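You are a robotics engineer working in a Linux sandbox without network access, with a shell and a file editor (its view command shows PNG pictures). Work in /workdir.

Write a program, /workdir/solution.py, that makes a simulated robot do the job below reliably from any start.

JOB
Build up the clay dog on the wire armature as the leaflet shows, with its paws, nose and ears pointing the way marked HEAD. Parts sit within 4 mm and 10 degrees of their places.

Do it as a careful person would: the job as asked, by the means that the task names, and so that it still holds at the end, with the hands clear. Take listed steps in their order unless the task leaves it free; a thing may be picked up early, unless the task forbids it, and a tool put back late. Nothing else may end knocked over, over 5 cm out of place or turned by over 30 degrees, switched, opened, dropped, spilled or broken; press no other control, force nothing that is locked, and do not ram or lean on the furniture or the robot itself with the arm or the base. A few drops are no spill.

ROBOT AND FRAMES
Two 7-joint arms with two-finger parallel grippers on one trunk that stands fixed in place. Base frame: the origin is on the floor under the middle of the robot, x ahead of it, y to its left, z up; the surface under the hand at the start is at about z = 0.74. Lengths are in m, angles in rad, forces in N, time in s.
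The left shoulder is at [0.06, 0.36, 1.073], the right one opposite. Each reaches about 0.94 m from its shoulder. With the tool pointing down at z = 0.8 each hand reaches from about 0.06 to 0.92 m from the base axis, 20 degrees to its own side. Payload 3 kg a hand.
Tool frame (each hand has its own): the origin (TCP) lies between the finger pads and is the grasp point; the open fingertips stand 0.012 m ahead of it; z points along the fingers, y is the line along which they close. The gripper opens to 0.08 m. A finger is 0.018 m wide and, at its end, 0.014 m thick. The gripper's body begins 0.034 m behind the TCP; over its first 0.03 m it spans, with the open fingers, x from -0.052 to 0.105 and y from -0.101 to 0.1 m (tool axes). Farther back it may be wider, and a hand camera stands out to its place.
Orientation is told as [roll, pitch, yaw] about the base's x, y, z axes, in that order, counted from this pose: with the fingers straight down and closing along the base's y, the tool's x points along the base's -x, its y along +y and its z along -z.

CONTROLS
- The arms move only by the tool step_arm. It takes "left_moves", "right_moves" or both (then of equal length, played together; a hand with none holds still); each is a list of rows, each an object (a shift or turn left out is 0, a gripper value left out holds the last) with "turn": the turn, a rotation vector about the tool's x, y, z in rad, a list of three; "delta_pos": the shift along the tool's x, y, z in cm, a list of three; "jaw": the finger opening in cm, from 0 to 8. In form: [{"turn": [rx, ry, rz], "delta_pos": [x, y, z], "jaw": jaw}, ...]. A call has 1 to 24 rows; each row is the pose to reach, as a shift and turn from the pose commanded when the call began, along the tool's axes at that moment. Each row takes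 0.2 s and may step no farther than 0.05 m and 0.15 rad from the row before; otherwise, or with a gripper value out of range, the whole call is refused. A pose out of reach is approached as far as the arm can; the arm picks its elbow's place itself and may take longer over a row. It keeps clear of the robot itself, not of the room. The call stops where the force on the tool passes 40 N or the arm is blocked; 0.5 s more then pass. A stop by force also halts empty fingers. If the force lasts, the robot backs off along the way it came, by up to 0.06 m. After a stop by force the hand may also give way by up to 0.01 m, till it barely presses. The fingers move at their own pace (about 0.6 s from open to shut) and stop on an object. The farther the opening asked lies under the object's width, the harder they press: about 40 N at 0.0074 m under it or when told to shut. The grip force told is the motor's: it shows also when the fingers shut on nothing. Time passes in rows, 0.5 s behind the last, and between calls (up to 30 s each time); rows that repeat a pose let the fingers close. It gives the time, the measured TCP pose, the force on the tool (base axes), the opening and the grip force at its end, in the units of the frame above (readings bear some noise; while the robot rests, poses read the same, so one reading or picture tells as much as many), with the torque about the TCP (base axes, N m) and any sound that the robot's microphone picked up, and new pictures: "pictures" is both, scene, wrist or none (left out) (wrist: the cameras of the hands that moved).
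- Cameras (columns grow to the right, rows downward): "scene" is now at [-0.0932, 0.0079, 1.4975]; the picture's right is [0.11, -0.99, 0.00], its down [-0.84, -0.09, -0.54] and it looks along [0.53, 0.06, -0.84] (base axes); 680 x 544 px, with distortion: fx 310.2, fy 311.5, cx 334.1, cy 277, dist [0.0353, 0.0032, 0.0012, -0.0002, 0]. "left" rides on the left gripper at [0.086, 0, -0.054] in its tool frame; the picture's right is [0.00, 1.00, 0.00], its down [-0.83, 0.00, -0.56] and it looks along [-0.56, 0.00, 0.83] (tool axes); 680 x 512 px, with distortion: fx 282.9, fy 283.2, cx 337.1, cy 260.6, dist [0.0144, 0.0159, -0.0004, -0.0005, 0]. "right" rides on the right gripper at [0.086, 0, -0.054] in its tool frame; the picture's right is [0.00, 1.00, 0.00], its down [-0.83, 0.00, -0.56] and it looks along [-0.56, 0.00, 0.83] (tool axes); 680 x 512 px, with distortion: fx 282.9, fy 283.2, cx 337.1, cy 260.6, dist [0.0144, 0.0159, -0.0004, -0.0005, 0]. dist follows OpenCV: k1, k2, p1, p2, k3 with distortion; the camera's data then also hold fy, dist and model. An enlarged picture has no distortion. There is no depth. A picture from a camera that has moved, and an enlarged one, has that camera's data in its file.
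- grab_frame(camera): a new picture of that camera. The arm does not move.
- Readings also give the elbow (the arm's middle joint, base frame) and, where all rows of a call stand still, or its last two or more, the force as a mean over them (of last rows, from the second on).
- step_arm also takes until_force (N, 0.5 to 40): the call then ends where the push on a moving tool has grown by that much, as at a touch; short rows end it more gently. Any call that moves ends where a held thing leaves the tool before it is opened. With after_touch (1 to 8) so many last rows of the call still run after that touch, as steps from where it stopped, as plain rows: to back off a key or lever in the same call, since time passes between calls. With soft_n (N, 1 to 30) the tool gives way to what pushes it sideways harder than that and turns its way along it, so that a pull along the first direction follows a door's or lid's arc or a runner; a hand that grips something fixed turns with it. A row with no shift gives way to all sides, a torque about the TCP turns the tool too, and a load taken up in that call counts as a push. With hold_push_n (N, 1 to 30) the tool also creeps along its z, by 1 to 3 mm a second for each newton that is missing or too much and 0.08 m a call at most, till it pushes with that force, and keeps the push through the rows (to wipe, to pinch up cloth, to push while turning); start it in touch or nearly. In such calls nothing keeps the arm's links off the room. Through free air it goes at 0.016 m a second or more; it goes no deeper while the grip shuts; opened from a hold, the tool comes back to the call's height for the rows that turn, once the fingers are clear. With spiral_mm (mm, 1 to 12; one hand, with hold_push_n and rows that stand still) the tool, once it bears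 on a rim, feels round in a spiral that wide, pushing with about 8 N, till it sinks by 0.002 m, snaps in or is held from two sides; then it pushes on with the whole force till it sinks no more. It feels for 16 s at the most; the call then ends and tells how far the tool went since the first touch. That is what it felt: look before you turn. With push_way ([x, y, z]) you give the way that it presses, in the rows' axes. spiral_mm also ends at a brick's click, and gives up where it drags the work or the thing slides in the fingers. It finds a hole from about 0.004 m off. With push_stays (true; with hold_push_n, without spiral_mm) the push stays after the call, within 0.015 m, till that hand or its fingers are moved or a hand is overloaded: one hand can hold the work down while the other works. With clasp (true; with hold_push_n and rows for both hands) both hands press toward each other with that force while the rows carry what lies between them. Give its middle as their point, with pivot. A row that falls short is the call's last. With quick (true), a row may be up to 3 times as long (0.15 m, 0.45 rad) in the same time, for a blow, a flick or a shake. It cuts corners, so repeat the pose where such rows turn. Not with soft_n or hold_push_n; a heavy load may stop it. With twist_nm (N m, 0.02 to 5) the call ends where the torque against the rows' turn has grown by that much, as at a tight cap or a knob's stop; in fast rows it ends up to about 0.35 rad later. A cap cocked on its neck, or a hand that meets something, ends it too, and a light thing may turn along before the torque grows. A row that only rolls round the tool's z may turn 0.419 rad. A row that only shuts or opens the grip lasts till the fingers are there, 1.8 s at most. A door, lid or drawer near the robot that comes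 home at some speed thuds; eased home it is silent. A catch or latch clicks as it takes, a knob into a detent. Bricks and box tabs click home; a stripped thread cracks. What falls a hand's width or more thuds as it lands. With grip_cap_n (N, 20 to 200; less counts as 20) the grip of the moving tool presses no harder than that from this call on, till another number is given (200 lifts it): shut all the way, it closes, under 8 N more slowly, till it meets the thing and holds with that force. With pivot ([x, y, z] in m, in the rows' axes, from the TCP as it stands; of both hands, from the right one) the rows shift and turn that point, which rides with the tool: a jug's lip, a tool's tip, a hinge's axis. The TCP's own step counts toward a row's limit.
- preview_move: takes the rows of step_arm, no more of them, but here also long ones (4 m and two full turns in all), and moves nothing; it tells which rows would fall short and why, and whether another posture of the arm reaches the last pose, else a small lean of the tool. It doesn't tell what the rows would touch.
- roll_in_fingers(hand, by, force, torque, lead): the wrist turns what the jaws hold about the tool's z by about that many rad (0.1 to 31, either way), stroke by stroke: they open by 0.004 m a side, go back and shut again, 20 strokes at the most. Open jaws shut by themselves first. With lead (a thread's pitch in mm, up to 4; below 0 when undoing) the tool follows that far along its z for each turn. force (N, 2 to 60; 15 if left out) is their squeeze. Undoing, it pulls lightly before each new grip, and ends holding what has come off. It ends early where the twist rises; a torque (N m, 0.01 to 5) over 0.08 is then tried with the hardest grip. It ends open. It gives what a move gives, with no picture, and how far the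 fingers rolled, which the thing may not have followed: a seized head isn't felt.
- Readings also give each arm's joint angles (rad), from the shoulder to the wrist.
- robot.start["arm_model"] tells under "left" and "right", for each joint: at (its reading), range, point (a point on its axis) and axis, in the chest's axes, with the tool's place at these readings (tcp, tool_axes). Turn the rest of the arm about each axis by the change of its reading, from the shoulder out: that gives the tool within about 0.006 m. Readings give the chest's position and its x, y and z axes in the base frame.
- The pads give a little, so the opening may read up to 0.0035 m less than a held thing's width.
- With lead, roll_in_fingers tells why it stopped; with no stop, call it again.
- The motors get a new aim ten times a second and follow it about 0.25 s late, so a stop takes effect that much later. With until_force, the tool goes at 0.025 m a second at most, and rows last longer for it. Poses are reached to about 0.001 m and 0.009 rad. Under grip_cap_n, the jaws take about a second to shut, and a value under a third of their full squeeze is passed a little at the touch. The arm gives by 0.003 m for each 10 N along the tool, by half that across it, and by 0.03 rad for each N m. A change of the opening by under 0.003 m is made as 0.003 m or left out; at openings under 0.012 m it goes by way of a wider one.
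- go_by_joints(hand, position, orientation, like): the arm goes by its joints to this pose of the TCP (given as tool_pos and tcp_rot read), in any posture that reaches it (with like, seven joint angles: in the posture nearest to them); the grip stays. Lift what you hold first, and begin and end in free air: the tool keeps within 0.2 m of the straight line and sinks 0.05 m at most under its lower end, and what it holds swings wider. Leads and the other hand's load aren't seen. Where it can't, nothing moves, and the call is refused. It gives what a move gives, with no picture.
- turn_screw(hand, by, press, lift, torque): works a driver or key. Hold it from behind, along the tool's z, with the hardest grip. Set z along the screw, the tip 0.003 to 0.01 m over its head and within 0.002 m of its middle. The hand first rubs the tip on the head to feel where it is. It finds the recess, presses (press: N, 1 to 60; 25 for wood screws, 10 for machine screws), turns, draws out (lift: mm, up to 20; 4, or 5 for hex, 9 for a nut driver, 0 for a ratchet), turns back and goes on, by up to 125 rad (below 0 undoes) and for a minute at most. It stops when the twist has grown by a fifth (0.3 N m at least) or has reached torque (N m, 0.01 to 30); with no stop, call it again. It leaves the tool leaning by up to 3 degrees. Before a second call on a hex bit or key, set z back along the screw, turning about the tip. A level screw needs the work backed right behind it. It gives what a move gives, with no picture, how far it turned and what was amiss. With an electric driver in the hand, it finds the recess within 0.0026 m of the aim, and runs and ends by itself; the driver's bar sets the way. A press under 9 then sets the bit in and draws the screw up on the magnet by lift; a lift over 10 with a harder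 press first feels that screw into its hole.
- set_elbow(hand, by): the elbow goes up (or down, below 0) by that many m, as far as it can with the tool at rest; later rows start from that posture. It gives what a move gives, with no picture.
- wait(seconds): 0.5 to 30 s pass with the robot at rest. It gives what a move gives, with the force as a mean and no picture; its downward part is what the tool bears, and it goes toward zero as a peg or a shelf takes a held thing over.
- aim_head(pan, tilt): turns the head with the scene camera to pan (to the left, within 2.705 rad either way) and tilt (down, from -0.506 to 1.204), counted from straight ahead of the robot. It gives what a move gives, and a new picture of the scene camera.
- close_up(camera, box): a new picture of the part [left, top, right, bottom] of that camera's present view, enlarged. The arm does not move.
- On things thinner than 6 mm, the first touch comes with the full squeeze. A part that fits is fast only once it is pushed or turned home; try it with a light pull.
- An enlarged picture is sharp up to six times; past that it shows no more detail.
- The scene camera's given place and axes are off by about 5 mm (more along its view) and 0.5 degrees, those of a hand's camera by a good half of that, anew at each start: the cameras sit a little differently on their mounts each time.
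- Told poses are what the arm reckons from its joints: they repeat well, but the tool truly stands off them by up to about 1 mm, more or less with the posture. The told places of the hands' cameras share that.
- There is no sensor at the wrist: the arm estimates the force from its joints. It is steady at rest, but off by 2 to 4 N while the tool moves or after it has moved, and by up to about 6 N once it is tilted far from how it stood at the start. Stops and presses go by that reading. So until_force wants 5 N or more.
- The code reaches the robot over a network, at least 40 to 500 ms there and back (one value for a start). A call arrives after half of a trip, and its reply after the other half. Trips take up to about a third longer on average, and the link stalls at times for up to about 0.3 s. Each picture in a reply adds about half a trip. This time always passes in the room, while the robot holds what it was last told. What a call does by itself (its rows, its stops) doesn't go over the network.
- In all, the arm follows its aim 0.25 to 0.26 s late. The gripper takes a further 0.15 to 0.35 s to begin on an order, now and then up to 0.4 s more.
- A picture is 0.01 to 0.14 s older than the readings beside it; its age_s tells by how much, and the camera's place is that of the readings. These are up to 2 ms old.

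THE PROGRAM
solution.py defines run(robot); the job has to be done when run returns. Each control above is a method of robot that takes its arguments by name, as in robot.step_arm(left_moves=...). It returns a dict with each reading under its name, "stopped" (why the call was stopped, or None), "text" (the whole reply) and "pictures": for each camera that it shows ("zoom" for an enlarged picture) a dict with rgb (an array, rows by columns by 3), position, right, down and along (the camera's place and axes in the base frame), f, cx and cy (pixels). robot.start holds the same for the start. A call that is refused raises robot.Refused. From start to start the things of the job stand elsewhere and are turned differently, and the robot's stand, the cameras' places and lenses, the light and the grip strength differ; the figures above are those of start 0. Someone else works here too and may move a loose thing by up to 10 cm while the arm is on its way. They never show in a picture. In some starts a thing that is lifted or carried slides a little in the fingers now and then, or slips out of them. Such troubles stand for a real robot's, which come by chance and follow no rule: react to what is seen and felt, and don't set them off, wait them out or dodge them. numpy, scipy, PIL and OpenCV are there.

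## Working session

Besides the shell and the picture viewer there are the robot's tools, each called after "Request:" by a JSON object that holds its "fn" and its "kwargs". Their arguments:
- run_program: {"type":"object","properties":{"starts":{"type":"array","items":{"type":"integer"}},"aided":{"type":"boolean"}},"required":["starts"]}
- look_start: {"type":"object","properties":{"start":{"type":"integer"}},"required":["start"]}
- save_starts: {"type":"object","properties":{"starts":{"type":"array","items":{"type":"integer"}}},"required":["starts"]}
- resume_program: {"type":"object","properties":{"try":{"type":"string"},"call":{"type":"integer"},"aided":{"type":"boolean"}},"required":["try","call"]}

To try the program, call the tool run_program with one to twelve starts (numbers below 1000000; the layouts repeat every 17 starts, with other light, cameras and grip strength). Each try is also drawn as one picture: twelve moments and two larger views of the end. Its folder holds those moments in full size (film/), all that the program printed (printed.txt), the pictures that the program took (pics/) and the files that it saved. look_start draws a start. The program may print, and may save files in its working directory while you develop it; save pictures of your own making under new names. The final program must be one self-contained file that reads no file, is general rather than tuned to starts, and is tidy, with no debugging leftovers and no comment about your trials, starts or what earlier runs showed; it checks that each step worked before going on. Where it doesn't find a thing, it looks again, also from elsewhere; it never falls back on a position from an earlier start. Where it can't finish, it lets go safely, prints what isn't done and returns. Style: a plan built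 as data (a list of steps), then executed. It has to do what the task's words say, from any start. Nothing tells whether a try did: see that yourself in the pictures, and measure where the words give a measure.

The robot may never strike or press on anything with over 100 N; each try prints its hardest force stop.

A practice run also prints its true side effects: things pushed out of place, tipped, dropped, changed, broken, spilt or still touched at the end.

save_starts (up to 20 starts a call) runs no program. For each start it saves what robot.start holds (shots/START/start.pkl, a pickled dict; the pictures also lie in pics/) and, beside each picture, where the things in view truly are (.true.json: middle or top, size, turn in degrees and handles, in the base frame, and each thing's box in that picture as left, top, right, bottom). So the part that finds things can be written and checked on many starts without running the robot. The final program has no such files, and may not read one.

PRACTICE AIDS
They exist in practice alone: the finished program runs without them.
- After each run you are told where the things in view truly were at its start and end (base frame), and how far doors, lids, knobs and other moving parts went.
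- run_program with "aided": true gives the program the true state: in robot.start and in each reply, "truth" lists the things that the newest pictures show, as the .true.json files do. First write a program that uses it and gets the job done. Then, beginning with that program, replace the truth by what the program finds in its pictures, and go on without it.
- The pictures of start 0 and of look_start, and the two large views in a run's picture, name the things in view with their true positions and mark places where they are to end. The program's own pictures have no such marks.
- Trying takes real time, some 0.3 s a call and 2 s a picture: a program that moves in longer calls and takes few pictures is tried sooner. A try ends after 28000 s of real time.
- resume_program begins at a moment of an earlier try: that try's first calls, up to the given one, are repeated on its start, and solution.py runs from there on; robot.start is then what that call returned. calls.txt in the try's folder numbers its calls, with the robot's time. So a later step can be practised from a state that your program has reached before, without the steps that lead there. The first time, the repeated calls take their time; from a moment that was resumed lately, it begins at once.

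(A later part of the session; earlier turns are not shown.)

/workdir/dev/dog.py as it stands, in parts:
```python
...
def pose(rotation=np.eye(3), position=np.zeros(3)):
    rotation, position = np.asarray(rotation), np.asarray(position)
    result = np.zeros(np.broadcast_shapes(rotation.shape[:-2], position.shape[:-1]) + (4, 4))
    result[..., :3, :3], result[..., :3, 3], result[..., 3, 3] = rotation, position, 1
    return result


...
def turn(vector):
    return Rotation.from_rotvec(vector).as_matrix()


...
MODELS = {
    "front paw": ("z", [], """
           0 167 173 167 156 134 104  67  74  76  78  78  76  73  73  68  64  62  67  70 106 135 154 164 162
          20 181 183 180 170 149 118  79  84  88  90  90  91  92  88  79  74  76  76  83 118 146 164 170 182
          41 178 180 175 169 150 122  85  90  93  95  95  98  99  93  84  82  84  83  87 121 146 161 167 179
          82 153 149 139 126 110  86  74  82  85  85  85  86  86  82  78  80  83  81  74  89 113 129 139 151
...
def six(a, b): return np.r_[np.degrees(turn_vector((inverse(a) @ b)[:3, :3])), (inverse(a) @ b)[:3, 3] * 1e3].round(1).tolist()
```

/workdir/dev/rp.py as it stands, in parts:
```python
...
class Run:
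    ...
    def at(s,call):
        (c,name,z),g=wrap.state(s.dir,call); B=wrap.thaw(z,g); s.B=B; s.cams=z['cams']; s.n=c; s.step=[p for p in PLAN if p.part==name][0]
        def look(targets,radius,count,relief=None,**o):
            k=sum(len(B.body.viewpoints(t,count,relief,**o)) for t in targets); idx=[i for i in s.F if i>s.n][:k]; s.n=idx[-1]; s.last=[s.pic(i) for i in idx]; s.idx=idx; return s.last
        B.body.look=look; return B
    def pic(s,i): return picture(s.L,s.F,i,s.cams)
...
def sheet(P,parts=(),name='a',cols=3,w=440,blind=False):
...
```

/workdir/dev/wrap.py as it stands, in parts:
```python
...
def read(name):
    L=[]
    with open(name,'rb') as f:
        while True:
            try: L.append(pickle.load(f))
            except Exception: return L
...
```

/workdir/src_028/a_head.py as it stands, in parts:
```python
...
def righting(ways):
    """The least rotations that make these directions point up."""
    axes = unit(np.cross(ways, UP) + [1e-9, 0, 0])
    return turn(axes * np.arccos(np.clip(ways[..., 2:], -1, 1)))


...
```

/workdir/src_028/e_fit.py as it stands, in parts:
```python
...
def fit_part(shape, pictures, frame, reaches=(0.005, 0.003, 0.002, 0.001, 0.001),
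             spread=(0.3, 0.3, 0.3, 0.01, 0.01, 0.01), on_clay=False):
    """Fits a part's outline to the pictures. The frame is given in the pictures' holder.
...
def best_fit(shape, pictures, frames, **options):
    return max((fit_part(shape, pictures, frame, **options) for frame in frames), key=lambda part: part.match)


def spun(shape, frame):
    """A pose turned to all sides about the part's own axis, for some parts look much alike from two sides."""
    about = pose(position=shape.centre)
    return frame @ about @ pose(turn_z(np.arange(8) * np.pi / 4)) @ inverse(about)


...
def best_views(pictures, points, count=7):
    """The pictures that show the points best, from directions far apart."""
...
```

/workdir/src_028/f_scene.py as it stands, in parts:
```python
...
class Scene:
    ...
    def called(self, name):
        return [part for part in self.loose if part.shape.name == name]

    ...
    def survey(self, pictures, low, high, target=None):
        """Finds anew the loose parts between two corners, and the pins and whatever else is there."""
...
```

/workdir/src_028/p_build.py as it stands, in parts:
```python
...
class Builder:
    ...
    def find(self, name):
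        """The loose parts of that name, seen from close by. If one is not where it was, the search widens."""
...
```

```bash
cd /workdir/dev; export OMP_NUM_THREADS=1 OPENBLAS_NUM_THREADS=1; cat > q5.py <<'E'
import wrap,glob,re,numpy as np,collections
from dog import *
np.set_printoptions(precision=2,suppress=True,linewidth=200)
def M(v): return pose(turn(np.radians(v[:3])),np.array(v[3:])/1e3)
rows=[]
for d in sorted(glob.glob('/workdir/runs/02[6-8]_start*')):
    log=open(d+'/log.txt').read().split('\n'); cur=None
    for l in log:
        if ' move ' in l:
            m=re.search(r'move (.*?) seat (\S+)',l); cur=dict(d=d[-3:],name=m[1],cost=float(m[2]),call=int(l.split()[0]),g=None) if m else None
        elif cur and ' glance ' in l:
            m=re.search(r'(\[.*\]) (\S+)',l); cur['g']=(eval(m[1]),float(m[2]))
        elif cur and ' measure ' in l and 'm' not in cur and cur['g']:
            m=re.search(r'(\[.*\]) (\S+)',l); G=M(cur['g'][0]) if cur['g'][1]>.6 else np.eye(4)
            cur['m']=np.array(six(np.eye(4),G@M(eval(m[1])))); cur['mm']=float(m[2]); rows.append(cur)
for n in MODELS:
    R=[r for r in rows if r['name']==n]; E=np.array([r['m'] for r in R]); G=np.array([r['g'][0] for r in R]); h=np.linalg.norm(E[:,3:5],axis=1); hg=np.linalg.norm((E-G)[:,3:5],axis=1); hh=np.linalg.norm((E-G/2)[:,3:5],axis=1)
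    print('%-14s n%3d'%(n,len(R)),'plan',np.percentile(h,[50,80,95,100]),'glance',np.percentile(hg,[50,80,95,100]),'half',np.percentile(hh,[50,80,95]),'mean',np.median(E,0),'gm',np.percentile([r['g'][1] for r in R],[10,50]))
for r in rows:
    if np.linalg.norm(r['m'][3:5])>2: print(r['d'],r['call'],r['name'],r['cost'],r['g'],r['m'],r['mm'])
E
python3 q5.py; grep -n "^ *\"" dog.py | head -20
```

```text
front paw      n 57 plan [1.22 1.73 2.43 3.26] glance [1.   1.47 2.23 5.56] half [0.91 1.23 2.17] mean [-0.1 -0.8 -0.6  1.  -0.2 -0.6] gm [0.72 0.94]
hind paw       n 58 plan [0.96 1.29 1.87 9.91] glance [1.27 1.72 2.26 2.97] half [0.86 1.31 1.81] mean [-0.05 -0.3   0.2   0.1   0.4  -0.4 ] gm [0.64 0.81]
upper foreleg  n 55 plan [1.17 1.73 2.12 2.53] glance [1.06 1.35 1.79 3.37] half [1.06 1.45 1.81] mean [-0.1 -0.7  0.3  0.3  0.   0.2] gm [0.78 0.94]
thigh          n 53 plan [1.03 1.69 2.92 4.23] glance [0.72 1.39 1.94 2.24] half [0.86 1.24 1.95] mean [-0.4  0.5  0.1 -0.1 -0.2 -0.3] gm [0.75 0.91]
rump           n 26 plan [0.69 1.3  2.17 3.01] glance [1.1  1.7  2.42 2.67] half [0.77 1.24 2.26] mean [ 0.1   0.25  0.05 -0.15  0.05 -0.8 ] gm [0.43 0.67]
breast         n 26 plan [0.64 0.92 1.39 1.63] glance [1.21 2.1  3.71 4.76] half [0.98 1.35 1.69] mean [ 0.2 -0.1 -0.3 -0.2 -0.1 -0.6] gm [0.49 0.58]
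ribcage        n 25 plan [1.36 1.73 2.56 4.13] glance [1.6  3.39 5.4  6.02] half [1.54 2.59 3.46] mean [ 1.   0.6  0.1 -0.5  1.  -0.5] gm [0.48 0.62]
back strip     n 24 plan [0.74 1.14 1.56 1.71] glance [1.03 1.44 2.01 2.42] half [0.79 0.9  1.65] mean [-1.4   0.3  -0.3  -0.2  -0.4  -0.55] gm [0.77 0.93]
tail           n 24 plan [0.73 1.26 1.51 1.61] glance [1.   1.3  1.68 2.1 ] half [0.57 1.11 1.45] mean [ 0.4   0.05  0.    0.2   0.3  -0.6 ] gm [0.77 0.9 ]
neck           n 24 plan [0.79 1.22 1.78 4.9 ] glance [1.31 1.62 2.1  2.19] half [0.88 1.42 1.53] mean [ 0.05 -0.1  -0.65  0.05  0.05 -0.1 ] gm [0.56 0.81]
head           n 23 plan [1.39 1.57 1.87 2.2 ] glance [1.12 1.68 2.47 3.41] half [1.01 1.37 1.89] mean [-0.3  0.3 -0.1  0.7  0.1 -0.2] gm [0.67 0.83]
ear            n 47 plan [0.63 1.22 1.62 2.01] glance [1.   1.43 2.06 9.09] half [0.76 1.22 1.46] mean [-0.1 -0.1 -0.7 -0.1  0.   0.1] gm [0.78 0.98]
222 209 front paw 4.7 ([-0.6, 0.3, 0.1, 0.3, -0.9, -0.0], 0.96) [-1.   0.4  0.4  0.9 -2.   0.7] 0.93
222 277 front paw 8.3 ([-0.1, -1.9, -3.9, -0.3, 0.2, 2.1], 0.94) [ 1.1 -2.  -4.2  1.1  2.1  0.7] 0.92
222 969 thigh 5.4 ([0.3, 3.9, 0.7, -3.3, 0.7, -0.7], 0.96) [ 0.1  3.9  1.1 -2.9  1.  -1.2] 0.96
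222 1322 ribcage 1.3 ([0.0, -0.6, -2.4, -0.3, -0.6, -0.3], 0.61) [ 1.7  0.6 -0.4 -2.   1.3 -0.4] 0.94
224 1068 thigh 5.6 ([0.2, 2.3, 0.1, -1.9, 0.9, 0.9], 0.9) [ 0.3  2.5  0.7 -1.6  1.4 -0. ] 0.84
228 207 front paw 4.9 ([2.8, 5.7, 2.5, -3.6, 2.8, -1.1], 0.72) [ 2.5  4.9  3.  -2.6  0.6 -1.9] 0.92
229 788 rump 1.4 ([-0.5, -0.7, 0.1, 0.1, -0.1, -0.2], 0.53) [-0.1  0.2  3.  -2.3  0.7 -0.7] 0.86
230 686 hind paw 7.7 ([1.5, 3.6, 5.4, -2.8, 2.7, -1.3], 0.74) [ 2.3  2.9  5.6 -2.9  3.3 -1.8] 0.84
230 1027 upper foreleg 3.7 ([1.1, -0.4, -0.3, 0.0, -0.6, 1.0], 0.77) [-1.   2.8 -4.1 -2.4 -0.8 -0. ] 0.95
230 1655 ribcage 4.1 ([-2.5, -0.3, -1.0, -0.1, -0.7, 0.3], 0.34) [ 0.   1.2  0.5 -2.   0.5 -0.4] 0.87
232 581 upper foreleg 3.4 ([-0.2, -1.5, -1.1, 0.9, 0.9, -0.1], 0.71) [-0.  -1.6  0.   0.9  1.9 -0. ] 0.96
236 1079 rump 1.3 ([-0.4, 0.4, -1.8, -0.4, 0.4, -0.2], 0.59) [ 0.2  1.  -7.4 -3.  -0.2 -1.2] 0.74
238 1671 ear 12.6 ([-1.5, 1.7, -2.7, -1.1, -0.5, 0.7], 0.96) [ 0.5  1.2 -5.8 -0.9 -1.8  0.3] 0.97
239 369 front paw 4.3 ([0.9, 0.9, -0.3, -0.3, 0.9, 1.6], 0.7) [-0.  -0.4 -2.   1.8  1.1 -0.5] 0.88
239 917 thigh 5.4 ([-0.9, 2.2, 0.3, -1.9, 0.5, 0.1], 0.96) [-0.   5.3  4.4 -4.1  0.6  0.3] 0.94
243 204 front paw 4.9 ([-0.8, -0.2, 0.1, 2.1, -1.2, -1.4], 0.95) [-1.2 -0.5  1.1  2.1 -2.5 -0.5] 0.93
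243 784 upper foreleg 3.4 ([-0.1, 1.3, 0.0, -0.0, 1.6, 1.0], 0.96) [ 0.1  1.1  0.2 -1.2  2.2  0.8] 0.96
246 275 front paw 5.7 ([0.2, -0.3, -3.7, 1.3, -1.6, -1.4], 0.95) [-0.  -0.6 -1.8  0.9 -2.1 -0.8] 0.89
246 1455 thigh 5.4 ([-0.1, 4.4, 0.0, -4.2, 0.3, 0.1], 0.94) [-1.3  5.7  1.2 -4.2 -0.5 -0.8] 0.91
247 256 front paw 3.7 ([-1.4, -0.9, -6.0, 2.2, -1.2, 4.3], 0.78) [-0.3 -1.4 -1.8  1.7 -2.7 -1.1] 0.9
247 1156 thigh 5.6 ([0.4, 3.2, 0.3, -2.7, 0.8, -0.3], 0.89) [ 0.4  3.7  0.7 -2.6  1.1 -1.5] 0.87
249 551 upper foreleg 3.5 ([-0.6, -0.1, 0.5, 0.3, 0.9, 0.5], 0.92) [ 0.1 -1.7  2.6  1.1  1.8  0.2] 0.96
253 1285 ribcage 1.5 ([0.9, -1.0, -0.0, -0.1, 0.1, -1.5], 0.69) [ 1.9  1.  -0.2 -2.2  1.4 -1.2] 0.95
255 501 hind paw 5.5 ([-0.2, 0.1, 1.9, -1.4, 2.2, -1.8], 0.86) [ 0.2 -0.8 -1.2  0.4  2.2 -0.5] 0.92
255 1390 neck 5.8 ([2.4, -1.1, -0.4, -1.0, 4.9, -0.3], 0.96) [ 2.3 -1.1 -1.7  0.1  4.9 -0.7] 0.92
258 602 upper foreleg 3.7 ([-0.1, -1.1, -0.1, -0.3, -1.0, -0.3], 0.98) [-0.2 -1.7  0.7  1.3 -1.7  0.8] 0.96
258 1313 head 1.3 ([-0.5, -0.1, 0.1, 1.7, -0.9, -0.1], 0.83) [-0.8  0.3 -0.1  2.2 -0.1 -0.2] 0.87
266 464 hind paw 12.7 ([10.6, 3.0, 3.9, -1.6, 8.3, 1.2], 0.7) [11.2  2.2  2.7 -1.5  9.8  0.5] 0.87
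270 898 thigh 2.8 ([-0.2, -0.1, 0.4, 0.0, -0.6, 1.0], 0.78) [-2.   1.2 -2.8 -2.2 -1.  -1.4] 0.86
270 1171 ribcage 1.5 ([1.1, -0.6, 0.1, 0.7, 1.3, -0.8], 0.67) [ 0.5 -3.9 -0.1  4.1  0.5 -0.9] 0.94
1:"""Builds the clay dog on its wire armature.
11:"""
136:    """Directions spread evenly, the first one straight up."""
142:    """The least rotations that make these directions point up."""
157:    """Indices of one point in each cube of that size."""
162:    """Tool axes with the camera looking toward the azimuth and the fingers tilted that way."""
167:    """Evenly spaced poses on the straight way from start to goal, the goal included."""
179:    """Which of the points a hand hides from the eye."""
188:    """The kinematics of one arm, for many postures at once."""
203:        """The tool's poses, and a point on each joint's axis with that axis."""
215:        """How awkward postures are (far from rest, near a limit, wrist straight), and the gradient."""
222:        """Postures that reach the goals, sought from the given ones, and their strain (inf: not reached)."""
237:        """The easiest posture for each goal, and its strain."""
244:        """The postures in which the arm ends up after a series of poses, and the worst strain on the way."""
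255:        """Centres and radii of balls that enclose the wrist and the forearm, which bulges inward."""
265:        """Those balls, and more that enclose the hand."""
275:        """By how much postures take up more room to the side than is allowed."""
280:        """Whether postures bring the arm too far out, near a pedestal or near the other, parked arm."""
289:        """Poses at travel height over the goals, drawn in or out to where the arm reaches well."""
302:    "front paw": ("z", [], """
```

```bash
cd /workdir/runs; awk 'NR%12==1' /tmp/mon.txt | head -14; for s in 255 256 257 262 266 270; do echo == $s; grep -E "move|PRINT|STOP|glance|grasp" 028_start$s/log.txt | cut -c1-175 | grep -B4 -A2 "PRINT Try"; done
```

```text
02:20:00 398 3586 1 0.06
02:26:00 2239 1744 33 6.95
02:32:01 2288 1696 33 0.73
02:38:01 2308 1675 33 0.82
02:44:02 2194 1790 33 1.43
02:50:03 2246 1738 33 1.23
02:56:04 2240 1744 33 1.82
03:02:04 2312 1672 33 1.18
03:08:05 1988 1996 29 0.90
03:14:06 1737 2247 25 0.41
03:20:06 742 3242 5 0.21
03:26:07 427 3556 1 0.33
== 255
1055 1836s c178 grasp 60.6 60.5 [0.3, 0.0, -0.4, -0.0, 0.1, 0.4]
1058 1839s c179 glance ribcage [1.2, -0.2, 1.0, 0.2, 0.8, -0.4] 0.95
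1061 1844s c179 glance ribcage [8.8, -2.7, 3.6, 0.6, -0.2, -1.2] 0.95
1064 1851s c179   STOP step_arm stopped in row 15 (left hand): the force on the tool changed by as much as was asked; the commanded pose now l 
1068 1858s c179 PRINT Trying again, as the ribcage has shifted in the fingers.
1084 1880s c295 move ribcage stage 10.1 r w60 | (0.392 -0.126) up113 tilt+42 roll +9 az 166 c0.0 drop0 | (0.346 0.400) up 85 tilt-47 roll -1 az 128 c0.0 drop0
1091 1923s c295 grasp 60.4 61.0 [0.1, 0.5, -0.3, -0.1, -0.1, 0.0]
1094 1926s c295 glance ribcage [-0.1, -0.1, 1.3, 0.4, -0.4, -1.0] 0.76
1095 1927s c295   STOP step_arm stopped in row 5 (right hand): the held thing left the tool; the commanded pose is now the measured one 
1100 1935s c295 PRINT Trying again, as the ribcage slipped.
1116 1958s c308 move ribcage stage 10.0 l w67 | (0.404 -0.159) up 71 tilt+14 roll-14 az 168 c0.7 drop0 | (0.332 -0.110) up 71 tilt+14 roll-14 az 168 c0.7 drop0
1123 1984s c308 grasp 66.7 66.9 [0.0, 0.3, 0.3, -0.3, -0.1, 0.3]
== 256
1492 3149s c191 move ear seat 1.6 r w15 | (0.303 0.141) up  0 tilt -0 roll -0 az 111 c0.0 drop0 | (0.488 0.070) up  0 tilt +0 roll +0 az -37 c0.0 drop0
1499 3168s c191 grasp 14.8 13.8 [0.3, -0.2, 0.1, 0.2, -0.4, -0.8]
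1502 3171s c191 glance ear [-0.9, -0.0, 0.5, 0.5, -0.9, 0.4] 0.98
1505 3176s c191 glance ear [-0.5, 0.3, -1.8, 0.4, -1.1, 0.4] 0.98
1542 3260s c192 PRINT Trying again, as the ear has shifted in the fingers.
1574 3320s c196 move ear seat 2.1 r w15 | (0.300 0.196) up  0 tilt +0 roll -0 az 125 c0.0 drop0 | (0.488 0.070) up  0 tilt +0 roll +0 az -37 c0.0 drop0
1582 3345s c196 grasp 14.8 13.8 [-0.0, 0.1, -0.0, -0.4, -0.6, -0.0]
== 257
467 782s c107 glance hind paw [-1.7, 0.6, 0.4, 0.3, -1.0, 2.1] 0.66
523 880s c110 move hind paw seat 6.2 r w25 | (0.282 0.067) up  0 tilt+45 roll -0 az  47 c0.0 drop0 | (0.485 -0.018) up  0 tilt+45 roll +0 az-180 c0.0 drop0
530 897s c110 grasp 25.0 23.9 [-0.2, -0.1, -0.3, 0.5, 0.4, 0.1]
533 899s c110 glance hind paw [-1.3, -0.2, 4.7, -0.7, 1.3, -5.0] 0.85
560 944s c111 PRINT Trying again, as the hind paw has shifted in the fingers.
576 968s c116 move hind paw seat 8.6 r w25 | (0.283 0.067) up  0 tilt+45 roll -0 az  46 c0.0 drop0 | (0.485 -0.018) up  0 tilt+45 roll +0 az-180 c0.0 drop0
583 988s c116 grasp 25.0 24.1 [-0.0, 0.2, -0.1, 0.4, 0.3, -0.3]
--
1251 2136s c182 glance ribcage [-0.4, -0.8, 0.6, 0.8, -0.4, -0.3] 0.57
1254 2142s c182 glance ribcage [-0.1, -1.0, 0.8, 0.8, -0.4, 0.0] 0.55
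1309 2234s c190 move back strip stage 14.0 l w27 | (0.298 -0.217) up  8 tilt -0 roll +8 az -58 c2.2 drop0 | (0.346 -0.050) up  8 tilt -0 roll +8 az -58 c0.0 drop0
1316 2254s c190 grasp 27.2 18.5 [-0.2, -0.3, -0.1, -2.0, -0.1, -6.9]
1320 2262s c190 PRINT Trying again, as the fingers missed the back strip.
1336 2288s c196 PRINT Trying again, as no grip was found on the back strip.
1352 2317s c198 move back strip stage 18.7 l w26 | (0.312 -0.211) up 10 tilt+15 roll -5 az -66 c0.7 drop0 | (0.346 -0.050) up 10 tilt+15 roll -5 az -66 c0.0 drop0
1359 2333s c198 grasp 25.5 25.4 [-0.2, 0.2, 0.2, 0.2, 0.6, 0.1]
== 262
789 1450s c172 glance upper foreleg [0.7, -3.2, -7.3, 2.3, -0.2, 0.8] 0.98
828 1515s c211 move upper foreleg stage 6.1 l w20 | (0.384 0.509) up 84 tilt +9 roll +0 az  98 c0.0 drop0 | (0.341 -0.178) up 84 tilt +9 roll +0 az -82 c0.0 drop0
835 1558s c211 grasp 20.3 20.4 [-0.2, 0.1, -0.2, -0.2, -0.6, -0.2]
838 1561s c211 glance upper foreleg [7.9, 2.6, -7.0, -1.1, 6.4, 4.6] 0.82
846 1578s c211 PRINT Trying again, as the upper foreleg has shifted in the fingers.
878 1629s c261 move upper foreleg stage 6.9 l w50 | (0.387 0.511) up 83 tilt+16 roll -4 az  -1 c0.7 drop0 | (0.340 -0.178) up 83 tilt+16 roll -4 az 179 c0.0 drop0
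885 1674s c261 grasp 49.7 49.2 [-0.0, 0.1, -0.0, -0.3, 0.6, 0.3]
== 266
913 1523s c185 glance thigh [-0.8, 0.4, 0.7, -0.3, 0.0, 0.3] 0.97
916 1526s c185 glance thigh [-0.8, 0.4, 0.6, -0.0, 0.2, 0.1] 0.97
971 1613s c190 move rump seat 1.2 r w48 | (0.520 -0.392) up  1 tilt+14 roll +0 az  37 c0.0 drop0 | (0.650 -0.019) up  0 tilt+15 roll +0 az 105 c0.0 drop0
978 1631s c190 grasp 48.0 0.0 [-0.0, 0.1, 0.1, 0.2, 0.0, -0.4]
982 1638s c190 PRINT Trying again, as the fingers missed the rump.
1033 1714s c194 move rump seat 1.2 r w49 | (0.584 -0.452) up  1 tilt+15 roll +0 az  10 c0.0 drop0 | (0.650 -0.019) up  0 tilt+15 roll +0 az  75 c0.0 drop0
1041 1731s c194 grasp 48.7 48.6 [-0.1, 0.2, 0.2, -0.1, 0.2, 0.1]
== 270
1541 3167s c207 glance ear [0.0, 1.0, -2.5, 0.9, -0.1, 0.7] 0.98
1544 3172s c207 glance ear [3.4, -4.4, -1.0, 1.2, -0.8, -0.3] 0.62
1598 3274s c213 move ear stage 9.6 l w15 | (0.688 0.347) up  1 tilt -0 roll +1 az -10 c2.2 drop0 | (0.656 0.370) up  1 tilt -0 roll +1 az -10 c0.0 drop0
1605 3297s c213 grasp 14.7 0.0 [-0.1, 0.5, -0.4, 0.5, -0.3, -0.5]
1609 3305s c213 PRINT Trying again, as the fingers missed the ear.
1625 3338s c214 move ear seat 1.5 l w15 | (0.722 0.299) up  0 tilt -0 roll -0 az  20 c0.0 drop0 | (0.560 0.070) up  0 tilt +0 roll +0 az 153 c0.0 drop0
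1633 3359s c214 grasp 14.9 14.3 [-0.2, 0.2, 0.2, -0.3, 0.1, 0.4]
```

```bash
cd /workdir/runs; for d in 028_start*; do echo == $d $(grep -c " move " $d/log.txt); grep " move " $d/log.txt | awk '{for(i=1;i<=NF;i++) if($i=="seat"||$i=="stage"){ if($(i+1)>9) print; break}}' | cut -c1-165; done
```

```text
== 028_start255 24
1084 1880s c295 move ribcage stage 10.1 r w60 | (0.392 -0.126) up113 tilt+42 roll +9 az 166 c0.0 drop0 | (0.346 0.400) up 85 tilt-47 roll -1 az 128 c0.0 drop0
1116 1958s c308 move ribcage stage 10.0 l w67 | (0.404 -0.159) up 71 tilt+14 roll-14 az 168 c0.7 drop0 | (0.332 -0.110) up 71 tilt+14 roll-14 az 168 c0.7 drop0
1597 2795s c352 move ear seat 11.3 r w15 | (0.354 0.156) up100 tilt-10 roll -4 az  40 c0.0 drop0 | (0.488 0.071) up  0 tilt+90 roll +0 az 158 c0.5 drop2
== 028_start256 22
608 1294s c128 move upper foreleg stage 13.1 l w30 | (0.579 0.405) up 86 tilt-26 roll +4 az -56 c0.0 drop0 | (0.565 0.428) up  3 tilt+57 roll +0 az -59 c0.0 drop0
657 1398s c132 move upper foreleg stage 13.7 l w30 | (0.573 0.400) up 86 tilt-26 roll +4 az -77 c0.0 drop0 | (0.570 0.428) up  3 tilt+57 roll +0 az -82 c0.0 drop0
== 028_start257 28
661 1111s c127 move upper foreleg stage 12.3 l w29 | (0.315 0.365) up 86 tilt+34 roll -7 az -14 c0.0 drop0 | (0.372 0.208) up 86 tilt+34 roll -7 az -14 c0.0 drop0
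764 1303s c143 move upper foreleg stage 15.9 r w30 | (0.489 -0.428) up 85 tilt+40 roll +7 az  77 c2.2 drop0 | (0.495 -0.401) up  3 tilt-42 roll +0 az  83 c0.0 drop0
1309 2234s c190 move back strip stage 14.0 l w27 | (0.298 -0.217) up  8 tilt -0 roll +8 az -58 c2.2 drop0 | (0.346 -0.050) up  8 tilt -0 roll +8 az -58 c0.0 drop0
1352 2317s c198 move back strip stage 18.7 l w26 | (0.312 -0.211) up 10 tilt+15 roll -5 az -66 c0.7 drop0 | (0.346 -0.050) up 10 tilt+15 roll -5 az -66 c0.0 drop0
1385 2376s c201 move back strip stage 9.6 r w27 | (0.345 -0.052) up  5 tilt+30 roll -5 az 116 c0.7 drop0 | (0.346 0.025) up  5 tilt+30 roll -5 az 116 c0.0 drop0
1418 2434s c204 move back strip stage 11.1 r w27 | (0.345 0.026) up  6 tilt+45 roll -6 az 117 c0.0 drop0 | (0.346 0.100) up  6 tilt+45 roll -6 az 117 c0.0 drop0
1452 2491s c208 move back strip stage 20.8 r w27 | (0.344 0.100) up  8 tilt +0 roll -8 az 117 c2.2 drop0 | (0.346 0.170) up  8 tilt +0 roll -8 az 117 c0.0 drop0
1486 2548s c210 move back strip seat 9.4 r w27 | (0.344 0.169) up  5 tilt+30 roll -5 az 119 c0.7 drop0 | (0.499 0.035) up  0 tilt+30 roll +0 az -90 c0.0 drop0
== 028_start258 18
1398 2272s c167 move ear seat 10.7 r w15 | (0.387 0.227) up100 tilt-10 roll -2 az  24 c0.0 drop0 | (0.540 0.024) up  0 tilt+90 roll +0 az 155 c0.5 drop2
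== 028_start262 26
420 738s c101 move hind paw stage 12.4 r w25 | (0.594 -0.446) up 90 tilt+45 roll +1 az  95 c0.0 drop0 | (0.591 -0.421) up  2 tilt-43 roll +0 az  96 c0.0 drop0
779 1424s c172 move upper foreleg stage 10.9 l w21 | (0.316 0.491) up 83 tilt+38 roll +0 az  94 c0.0 drop0 | (0.382 0.508) up 83 tilt+38 roll +0 az  94 c0.0 drop0
931 1746s c265 move upper foreleg stage 12.4 r w31 | (0.342 -0.178) up 83 tilt-38 roll +7 az  98 c0.0 drop0 | (0.394 -0.238) up  3 tilt+42 roll +0 az  91 c0.0 drop0
== 028_start264 29
750 1342s c145 move upper foreleg stage 11.6 r w31 | (0.616 -0.453) up 84 tilt-24 roll +8 az  92 c0.0 drop0 | (0.619 -0.478) up  3 tilt+57 roll +1 az  85 c0.0 drop0
952 1695s c169 move thigh stage 15.3 r w37 | (0.409 -0.342) up 87 tilt-29 roll +9 az 122 c2.2 drop0 | (0.415 -0.450) up  0 tilt+60 roll+15 az  99 c0.7 drop0
1101 1994s c225 move thigh stage 24.3 r w37 | (0.446 -0.466) up 86 tilt-29 roll+10 az 132 c0.0 drop0 | (0.460 -0.489) up  0 tilt+60 roll+15 az 109 c0.0 drop0
1246 2273s c262 move thigh stage 21.3 r w38 | (0.443 -0.508) up 85 tilt+40 roll -0 az  59 c0.0 drop0 | (0.452 -0.486) up  0 tilt-45 roll +0 az  58 c0.0 drop0
1293 2350s c267 move thigh stage 9.1 r w39 | (0.434 -0.522) up 82 tilt+49 roll -8 az  93 c0.0 drop0 | (0.405 -0.459) up  0 tilt-30 roll+15 az  99 c0.0 drop0
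== 028_start266 22
464 758s c133 move hind paw seat 12.7 r w17 | (0.446 -0.106) up  0 tilt+30 roll-15 az -62 c0.0 drop0 | (0.664 -0.019) up  0 tilt+30 roll-15 az -75 c3.5 drop5
786 1311s c175 move thigh stage 20.3 r w39 | (0.640 -0.334) up 86 tilt-26 roll+10 az  90 c0.7 drop0 | (0.685 -0.387) up  0 tilt+60 roll -0 az  81 c0.2 drop1
1627 2656s c242 move ear stage 12.3 l w11 | (0.784 0.368) up  1 tilt -1 roll -0 az  31 c0.0 drop0 | (0.815 0.366) up  1 tilt -1 roll -0 az  31 c0.0 drop0
== 028_start270 23
594 1213s c119 move upper foreleg stage 12.3 l w31 | (0.409 0.421) up 85 tilt +5 roll -7 az -17 c0.7 drop0 | (0.426 0.491) up 85 tilt +5 roll -7 az -17 c0.0 drop0
697 1442s c147 move upper foreleg stage 13.1 l w30 | (0.456 0.470) up 85 tilt-25 roll -7 az -63 c0.0 drop0 | (0.445 0.493) up  3 tilt+57 roll -0 az -56 c0.0 drop0
1598 3274s c213 move ear stage 9.6 l w15 | (0.688 0.347) up  1 tilt -0 roll +1 az -10 c2.2 drop0 | (0.656 0.370) up  1 tilt -0 roll +1 az -10 c0.0 drop0
```

```bash
cd /workdir/dev; export OMP_NUM_THREADS=1 OPENBLAS_NUM_THREADS=1; grep -h "move back strip" ../runs/02[6-8]_start*/log.txt | cut -c1-170; cat > q6.py <<'E'
from rp import *
R=Run('257')
log=open(R.dir+'/log.txt').read().split('\n')
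for l in log:
    if l and 1285<int(l.split()[0])<1490: print(l[:150])
B=R.at(1295); parts=B.find('back strip'); print([(p.frame.round(3),p.match) for p in parts]); sheet(R.last,parts)
sh=B.shapes['back strip']
for rest,f in sh.rests: print(rest[2].round(3),round(f,2))
E
python3 q6.py
```

```text
1397 2628s c185 move back strip seat 3.2 l w27 | (0.649 -0.099) up  2 tilt-15 roll -2 az-114 c0.0 drop0 | (0.500 -0.014) up  0 tilt-15 roll +0 az -91 c0.0 drop0
1309 2168s c176 move back strip stage 11.3 l w26 | (0.299 -0.217) up 10 tilt+15 roll -5 az -58 c0.0 drop0 | (0.351 -0.049) up 10 tilt+15 roll -5 az -58 c0.0 drop0
1342 2223s c178 move back strip stage 12.4 l w27 | (0.349 -0.052) up  7 tilt +0 roll +7 az -58 c0.0 drop0 | (0.351 0.025) up  7 tilt +0 roll +7 az -58 c0.0 drop0
1375 2276s c181 move back strip stage 12.2 r w27 | (0.348 -0.052) up  7 tilt+45 roll -7 az 122 c0.7 drop0 | (0.351 0.025) up  7 tilt+45 roll -7 az 122 c0.0 drop0
1408 2331s c184 move back strip stage 11.2 r w27 | (0.352 0.024) up  6 tilt+45 roll -6 az 122 c0.0 drop0 | (0.351 -0.050) up  6 tilt+45 roll -6 az 122 c0.0 drop0
1442 2384s c187 move back strip stage 12.5 r w27 | (0.352 -0.050) up  6 tilt+45 roll -6 az 121 c0.7 drop0 | (0.351 0.025) up  6 tilt+45 roll -6 az 121 c0.0 drop0
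1476 2442s c189 move back strip stage 12.3 r w27 | (0.351 0.024) up  6 tilt+45 roll -6 az 120 c0.7 drop0 | (0.351 -0.050) up  6 tilt+45 roll -6 az 120 c0.0 drop0
1510 2497s c192 move back strip seat 11.4 l w27 | (0.350 -0.050) up  7 tilt -0 roll -7 az 120 c0.0 drop0 | (0.500 0.035) up  0 tilt +0 roll +0 az -91 c0.0 drop0
1334 2276s c194 move back strip seat 5.2 r w28 | (0.715 -0.254) up  1 tilt +0 roll -1 az 153 c0.0 drop0 | (0.549 -0.064) up  0 tilt +0 roll +0 az  82 c0.0 drop0
1665 3026s c349 move back strip seat 1.3 r w27 | (0.678 -0.304) up  4 tilt +0 roll +4 az  -9 c0.0 drop0 | (0.550 0.087) up  0 tilt +0 roll +0 az  90 c0.0 drop0
1521 3164s c328 move back strip seat 4.2 l w27 | (0.514 -0.094) up  3 tilt-15 roll -3 az 162 c0.0 drop0 | (0.450 0.087) up  0 tilt-15 roll +0 az -90 c0.0 drop0
988 1720s c124 move back strip seat 1.9 l w27 | (0.628 -0.082) up  7 tilt+21 roll -4 az  49 c0.0 drop0 | (0.499 0.036) up  0 tilt+15 roll +0 az -90 c0.3 drop1
192 298s c60 move back strip stage 5.5 r w25 | (0.689 0.031) up  1 tilt+15 roll +1 az -37 c0.0 drop0 | (0.525 -0.465) up  0 tilt+15 roll +0 az -37 c0.0 drop0
1722 3011s c248 move back strip seat 2.1 r w27 | (0.526 -0.466) up  1 tilt +0 roll -1 az 143 c0.0 drop0 | (0.549 0.035) up  0 tilt +0 roll +0 az  89 c0.0 drop0
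1572 3226s c238 move back strip seat 1.2 r w27 | (0.657 -0.319) up  0 tilt +0 roll +0 az 103 c0.0 drop0 | (0.649 0.035) up  0 tilt +0 roll +0 az  89 c0.0 drop0
1281 2153s c172 move back strip seat 6.4 r w27 | (0.442 -0.437) up  3 tilt+15 roll +3 az -32 c0.0 drop0 | (0.550 -0.013) up  0 tilt+15 roll +0 az  90 c0.0 drop0
1390 2741s c322 move back strip seat 1.4 r w27 | (0.583 -0.363) up  1 tilt +0 roll -1 az -68 c0.0 drop0 | (0.500 -0.014) up  0 tilt +0 roll +0 az  90 c0.0 drop0
192 285s c59 move back strip stage 3.3 l w27 | (0.648 -0.099) up  1 tilt-15 roll -1 az-114 c0.0 drop0 | (0.575 0.455) up  0 tilt-15 roll +0 az-114 c0.0 drop0
1197 2031s c231 move back strip seat 1.5 l w27 | (0.574 0.456) up  0 tilt -0 roll -0 az-113 c0.0 drop0 | (0.499 -0.014) up  0 tilt +0 roll +0 az -90 c0.0 drop0
1460 2845s c389 move back strip stage 13.9 l w27 | (0.299 -0.216) up  8 tilt -0 roll +8 az -58 c2.2 drop0 | (0.351 -0.050) up  8 tilt -0 roll +8 az -58 c0.0 drop0
1503 2944s c396 move back strip stage 21.9 l w25 | (0.314 -0.208) up 11 tilt+15 roll -4 az -68 c0.7 drop0 | (0.351 -0.050) up 11 tilt+15 roll -4 az -68 c0.0 drop0
1536 3011s c399 move back strip stage 11.0 r w27 | (0.349 -0.050) up  5 tilt+45 roll -5 az 112 c0.0 drop0 | (0.351 0.025) up  5 tilt+45 roll -5 az 112 c0.0 drop0
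1569 3079s c402 move back strip seat 9.4 r w27 | (0.351 0.025) up  5 tilt+30 roll -5 az 112 c0.7 drop0 | (0.500 0.035) up  0 tilt+30 roll +0 az -90 c0.0 drop0
1071 1932s c139 move back strip seat 2.2 r w27 | (0.716 -0.254) up  1 tilt +0 roll -1 az 160 c0.0 drop0 | (0.550 -0.064) up  0 tilt +0 roll +0 az  90 c0.0 drop0
1516 3447s c320 move back strip seat 1.3 r w27 | (0.678 -0.302) up  6 tilt +0 roll +6 az  -9 c0.0 drop0 | (0.550 0.087) up  0 tilt +0 roll +0 az  90 c0.0 drop0
1769 3716s c695 move back strip seat 1.9 l w27 | (0.629 -0.084) up  7 tilt+21 roll -4 az  49 c0.0 drop0 | (0.500 0.035) up  0 tilt+15 roll +0 az -89 c0.3 drop1
1831 3838s c700 move back strip seat 4.7 r w27 | (0.652 -0.010) up  2 tilt-15 roll -2 az-136 c0.7 drop0 | (0.500 0.035) up  0 tilt-15 roll +0 az  91 c0.0 drop0
193 288s c55 move back strip stage 5.5 r w25 | (0.688 0.031) up  1 tilt+15 roll +1 az -37 c0.0 drop0 | (0.525 -0.465) up  0 tilt+15 roll +0 az -37 c0.0 drop0
1423 2538s c298 move back strip seat 4.8 r w27 | (0.525 -0.466) up  3 tilt-30 roll -3 az 143 c0.0 drop0 | (0.548 0.036) up  0 tilt-30 roll +0 az  89 c0.0 drop0
1365 2538s c234 move back strip seat 4.2 r w27 | (0.440 -0.437) up  3 tilt+15 roll +3 az -32 c0.0 drop0 | (0.550 -0.014) up  0 tilt+15 roll +0 az  89 c0.0 drop0
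1253 2210s c318 move back strip seat 1.4 r w27 | (0.584 -0.363) up  1 tilt +0 roll -1 az -68 c0.0 drop0 | (0.499 -0.015) up  0 tilt +0 roll +0 az  90 c0.0 drop0
1205 2560s c175 move back strip seat 4.0 l w27 | (0.649 -0.100) up  3 tilt-15 roll -3 az-114 c0.0 drop0 | (0.499 -0.015) up  0 tilt-15 roll +0 az -90 c0.0 drop0
1309 2234s c190 move back strip stage 14.0 l w27 | (0.298 -0.217) up  8 tilt -0 roll +8 az -58 c2.2 drop0 | (0.346 -0.050) up  8 tilt -0 roll +8 az -58 c0.0 drop0
1352 2317s c198 move back strip stage 18.7 l w26 | (0.312 -0.211) up 10 tilt+15 roll -5 az -66 c0.7 drop0 | (0.346 -0.050) up 10 tilt+15 roll -5 az -66 c0.0 drop0
1385 2376s c201 move back strip stage 9.6 r w27 | (0.345 -0.052) up  5 tilt+30 roll -5 az 116 c0.7 drop0 | (0.346 0.025) up  5 tilt+30 roll -5 az 116 c0.0 drop0
1418 2434s c204 move back strip stage 11.1 r w27 | (0.345 0.026) up  6 tilt+45 roll -6 az 117 c0.0 drop0 | (0.346 0.100) up  6 tilt+45 roll -6 az 117 c0.0 drop0
1452 2491s c208 move back strip stage 20.8 r w27 | (0.344 0.100) up  8 tilt +0 roll -8 az 117 c2.2 drop0 | (0.346 0.170) up  8 tilt +0 roll -8 az 117 c0.0 drop0
1486 2548s c210 move back strip seat 9.4 r w27 | (0.344 0.169) up  5 tilt+30 roll -5 az 119 c0.7 drop0 | (0.499 0.035) up  0 tilt+30 roll +0 az -90 c0.0 drop0
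1109 1815s c149 move back strip seat 2.2 r w27 | (0.715 -0.254) up  1 tilt +0 roll -1 az 160 c0.0 drop0 | (0.550 -0.063) up  0 tilt +0 roll +0 az  92 c0.0 drop0
1488 2705s c305 move back strip seat 4.3 r w27 | (0.515 -0.094) up  3 tilt+15 roll +3 az -18 c0.0 drop0 | (0.451 0.086) up  0 tilt+15 roll +0 az  90 c0.0 drop0
191 304s c58 move back strip stage 5.4 r w25 | (0.689 0.031) up  0 tilt+15 roll -0 az -38 c0.0 drop0 | (0.530 -0.465) up  0 tilt+15 roll +0 az -38 c0.3 drop1
1739 3118s c302 move back strip seat 2.6 r w27 | (0.530 -0.465) up  2 tilt +0 roll -2 az 143 c0.0 drop0 | (0.550 0.037) up  0 tilt +0 roll +0 az  90 c0.0 drop0
732 1210s c169 move back strip stage 5.0 r w27 | (0.655 -0.320) up  3 tilt-15 roll +3 az  99 c0.0 drop0 | (0.495 0.165) up  0 tilt-15 roll -0 az  99 c0.0 drop0
1241 2057s c216 move back strip seat 1.2 r w27 | (0.496 0.166) up  1 tilt +0 roll -1 az  99 c0.0 drop0 | (0.650 0.036) up  0 tilt +0 roll +0 az  93 c0.0 drop0
1241 2568s c190 move back strip seat 3.4 r w27 | (0.442 -0.438) up  3 tilt+15 roll +3 az -32 c0.0 drop0 | (0.549 -0.015) up  0 tilt+15 roll +0 az  90 c0.0 drop0
1293 2208s c184 inspect ribcage [0.3, -0.7, 0.1, -0.1, 0.4, 0.1] 0.73
1293 2208s c184 ATTEMPT back strip
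1309 2234s c190 move back strip stage 14.0 l w27 | (0.298 -0.217) up  8 tilt -0 roll +8 az -58 c2.2 drop0 | (0.346 -0.050) up  8 tilt -0 roll +8 az -5
1316 2254s c190 grasp 27.2 18.5 [-0.2, -0.3, -0.1, -2.0, -0.1, -6.9]
1320 2262s c190 PRINT Trying again, as the fingers missed the back strip.
1320 2262s c190 ATTEMPT back strip
1336 2288s c196 PRINT Trying again, as no grip was found on the back strip.
1336 2288s c196 ATTEMPT back strip
1352 2317s c198 move back strip stage 18.7 l w26 | (0.312 -0.211) up 10 tilt+15 roll -5 az -66 c0.7 drop0 | (0.346 -0.050) up 10 tilt+15 roll -5 az -6
1359 2333s c198 grasp 25.5 25.4 [-0.2, 0.2, 0.2, 0.2, 0.6, 0.1]
1362 2336s c198 glance back strip [-10.6, 2.5, 1.5, -0.0, -1.2, -0.7] 0.95
1362 2336s c198  arrival True True
1364 2340s c198  hover [-0.0, 0.4, -0.1, 0.7, -0.1, -0.3]
1365 2343s c198  peck -0.7 [-0.4, 0.0, 3.6]
1369 2350s c198 ATTEMPT back strip
1385 2376s c201 move back strip stage 9.6 r w27 | (0.345 -0.052) up  5 tilt+30 roll -5 az 116 c0.7 drop0 | (0.346 0.025) up  5 tilt+30 roll -5 az 116 
1392 2392s c201 grasp 26.9 25.4 [0.1, -0.1, 0.1, 0.1, 0.3, -0.4]
1395 2395s c201 glance back strip [-3.7, 0.1, 0.3, 0.1, -1.5, 0.2] 0.95
1395 2395s c201  arrival True True
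1397 2398s c201  hover [-0.1, -0.0, -0.2, 0.3, 0.1, 0.3]
1398 2400s c201  peck -1.3 [-0.4, -0.6, 0.0]
1402 2407s c201 ATTEMPT back strip
1418 2434s c204 move back strip stage 11.1 r w27 | (0.345 0.026) up  6 tilt+45 roll -6 az 117 c0.0 drop0 | (0.346 0.100) up  6 tilt+45 roll -6 az 117 
1426 2454s c205 grasp 27.3 25.4 [-0.1, -0.1, -0.2, -0.1, -0.2, 0.2]
1429 2456s c205 glance back strip [-4.1, 0.0, 0.5, -0.1, -1.7, 0.6] 0.95
1429 2456s c205  arrival True True
1431 2460s c205  hover [0.0, 0.2, 0.2, 0.3, -0.9, -0.1]
1432 2462s c205  peck -1.6 [0.4, -0.2, -1.3]
1436 2469s c205 ATTEMPT back strip
1452 2491s c208 move back strip stage 20.8 r w27 | (0.344 0.100) up  8 tilt +0 roll -8 az 117 c2.2 drop0 | (0.346 0.170) up  8 tilt +0 roll -8 az 117 
1460 2512s c208 grasp 27.1 25.7 [-0.0, 0.4, -0.1, 0.4, -0.4, 0.3]
1463 2514s c208 glance back strip [-7.5, 0.6, -0.1, -0.1, -1.6, 0.6] 0.96
1463 2514s c208  arrival True True
1465 2517s c208  hover [0.1, 0.1, -0.1, 0.3, -0.4, -0.3]
1466 2519s c208  peck -4.9 [0.5, 1.5, -0.6]
1470 2526s c208 ATTEMPT back strip
1486 2548s c210 move back strip seat 9.4 r w27 | (0.344 0.169) up  5 tilt+30 roll -5 az 119 c0.7 drop0 | (0.499 0.035) up  0 tilt+30 roll +0 az -90 c0
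[(array([[ 0.5,  0.8, -0.1,  0.3],
       [-0.8,  0.5, -0.1, -0.2],
       [ 0. ,  0.1,  1. ,  0.7],
       [ 0. ,  0. ,  0. ,  1. ]]), np.float64(0.8254903171660919))]
[ 0.  -0.1 -1. ] 0.79
[-0. -0.  1.] 0.79
```

View /workdir/v/a.png

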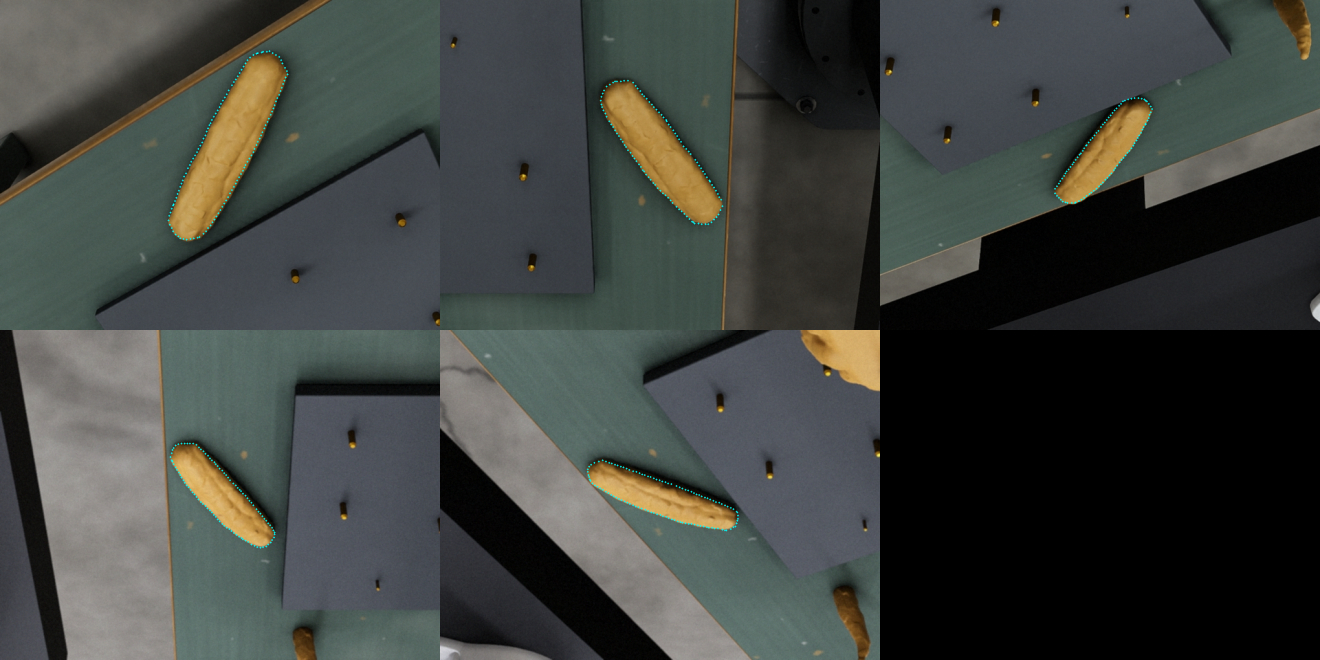

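```bash
cd /workdir/dev; export OMP_NUM_THREADS=1 OPENBLAS_NUM_THREADS=1; cat > q7.py <<'E'
from rp import *
import sys
def level(part,views):
    sh=part.shape; R=part.frame[:3,:3]; R=righting(R[:,2])@R
    return fit_part(sh,views,pose(R,part.centre-R@sh.centre),spread=(0.002,0.002,0.3,0.01,0.01,0.01))
for run in sys.argv[1:]:
    R=Run(run)
    for c,name,z in wrap.read(R.dir+'/states.pkl')[1:]:
        try:
            B=R.at(c); idx=[i for i in R.F if i>c][:5]; P=[R.pic(i) for i in idx]
            spot=B.scene.called(name)[0].centre; B.scene.survey(P,spot[:2]-.06,spot[:2]+.06,spot)
            part=[p for p in B.scene.called(name) if np.abs(p.centre-spot)[:2].max()<.06][0]
        except Exception as e: continue
        V=best_views(P,part.skin); part=best_fit(part.shape,V,spun(part.shape,part.frame))
        tilt=np.degrees(np.arccos(part.frame[2,2]))
        if 1.5<tilt<25:
            l=level(part,V); print(run,c,name,'tilt %.1f match %.2f level %.2f'%(tilt,part.match,l.match),'z %.4f %.4f'%(part.frame[2,3],l.frame[2,3]),'dc',((l.centre-part.centre)*1e3).round(1),flush=True)
E
(timeout 560 python3 q7.py 255 256 257 258 > q7a.txt &  timeout 560 python3 q7.py 262 264 266 270 > q7b.txt; wait); cat q7a.txt q7b.txt
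```

```text
255 1443 head tilt 14.8 match 0.85 level 0.24 z 0.7448 0.7463 dc [ 0.3  0.1 -0.4]
256 1189 back strip tilt 3.0 match 0.86 level 0.86 z 0.7410 0.7409 dc [-0.   0.1 -0.1]
257 1293 back strip tilt 8.1 match 0.83 level 0.77 z 0.7409 0.7407 dc [ 0.4  0.  -0.2]
257 1320 back strip tilt 9.2 match 0.80 level 0.80 z 0.7408 0.7404 dc [ 0.5  0.  -0.3]
257 1336 back strip tilt 10.3 match 0.77 level 0.76 z 0.7411 0.7406 dc [ 0.5  0.  -0.4]
257 1369 back strip tilt 5.2 match 0.83 level 0.82 z 0.7406 0.7407 dc [0.3 0.1 0. ]
257 1402 back strip tilt 5.6 match 0.83 level 0.81 z 0.7405 0.7404 dc [ 0.3  0.  -0. ]
257 1436 back strip tilt 8.1 match 0.81 level 0.77 z 0.7409 0.7406 dc [ 0.4  0.1 -0.2]
257 1470 back strip tilt 4.5 match 0.86 level 0.85 z 0.7406 0.7405 dc [ 0.2  0.1 -0. ]
258 876 rump tilt 18.4 match 0.71 level 0.19 z 0.7482 0.7465 dc [ 0.  -1.1 -0.8]
258 944 breast tilt 18.4 match 0.73 level 0.11 z 0.7462 0.7450 dc [0.1 0.1 0.3]
262 1472 back strip tilt 3.4 match 0.81 level 0.79 z 0.7528 0.7528 dc [0.  0.1 0. ]
264 1723 back strip tilt 2.2 match 0.90 level 0.89 z 0.7406 0.7406 dc [0. 0. 0.]
264 1941 head tilt 15.5 match 0.81 level 0.14 z 0.7456 0.7482 dc [-0.3 -0.2  0.6]
266 1155 ribcage tilt 1.7 match 0.75 level 0.73 z 0.7416 0.7416 dc [-0.1 -0.1  0.2]
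266 1361 neck tilt 18.9 match 0.92 level -0.12 z 0.7474 0.7486 dc [-0.  -0.2  1. ]
270 1224 back strip tilt 3.0 match 0.85 level 0.86 z 0.7411 0.7411 dc [ 0.1  0.1 -0. ]
```

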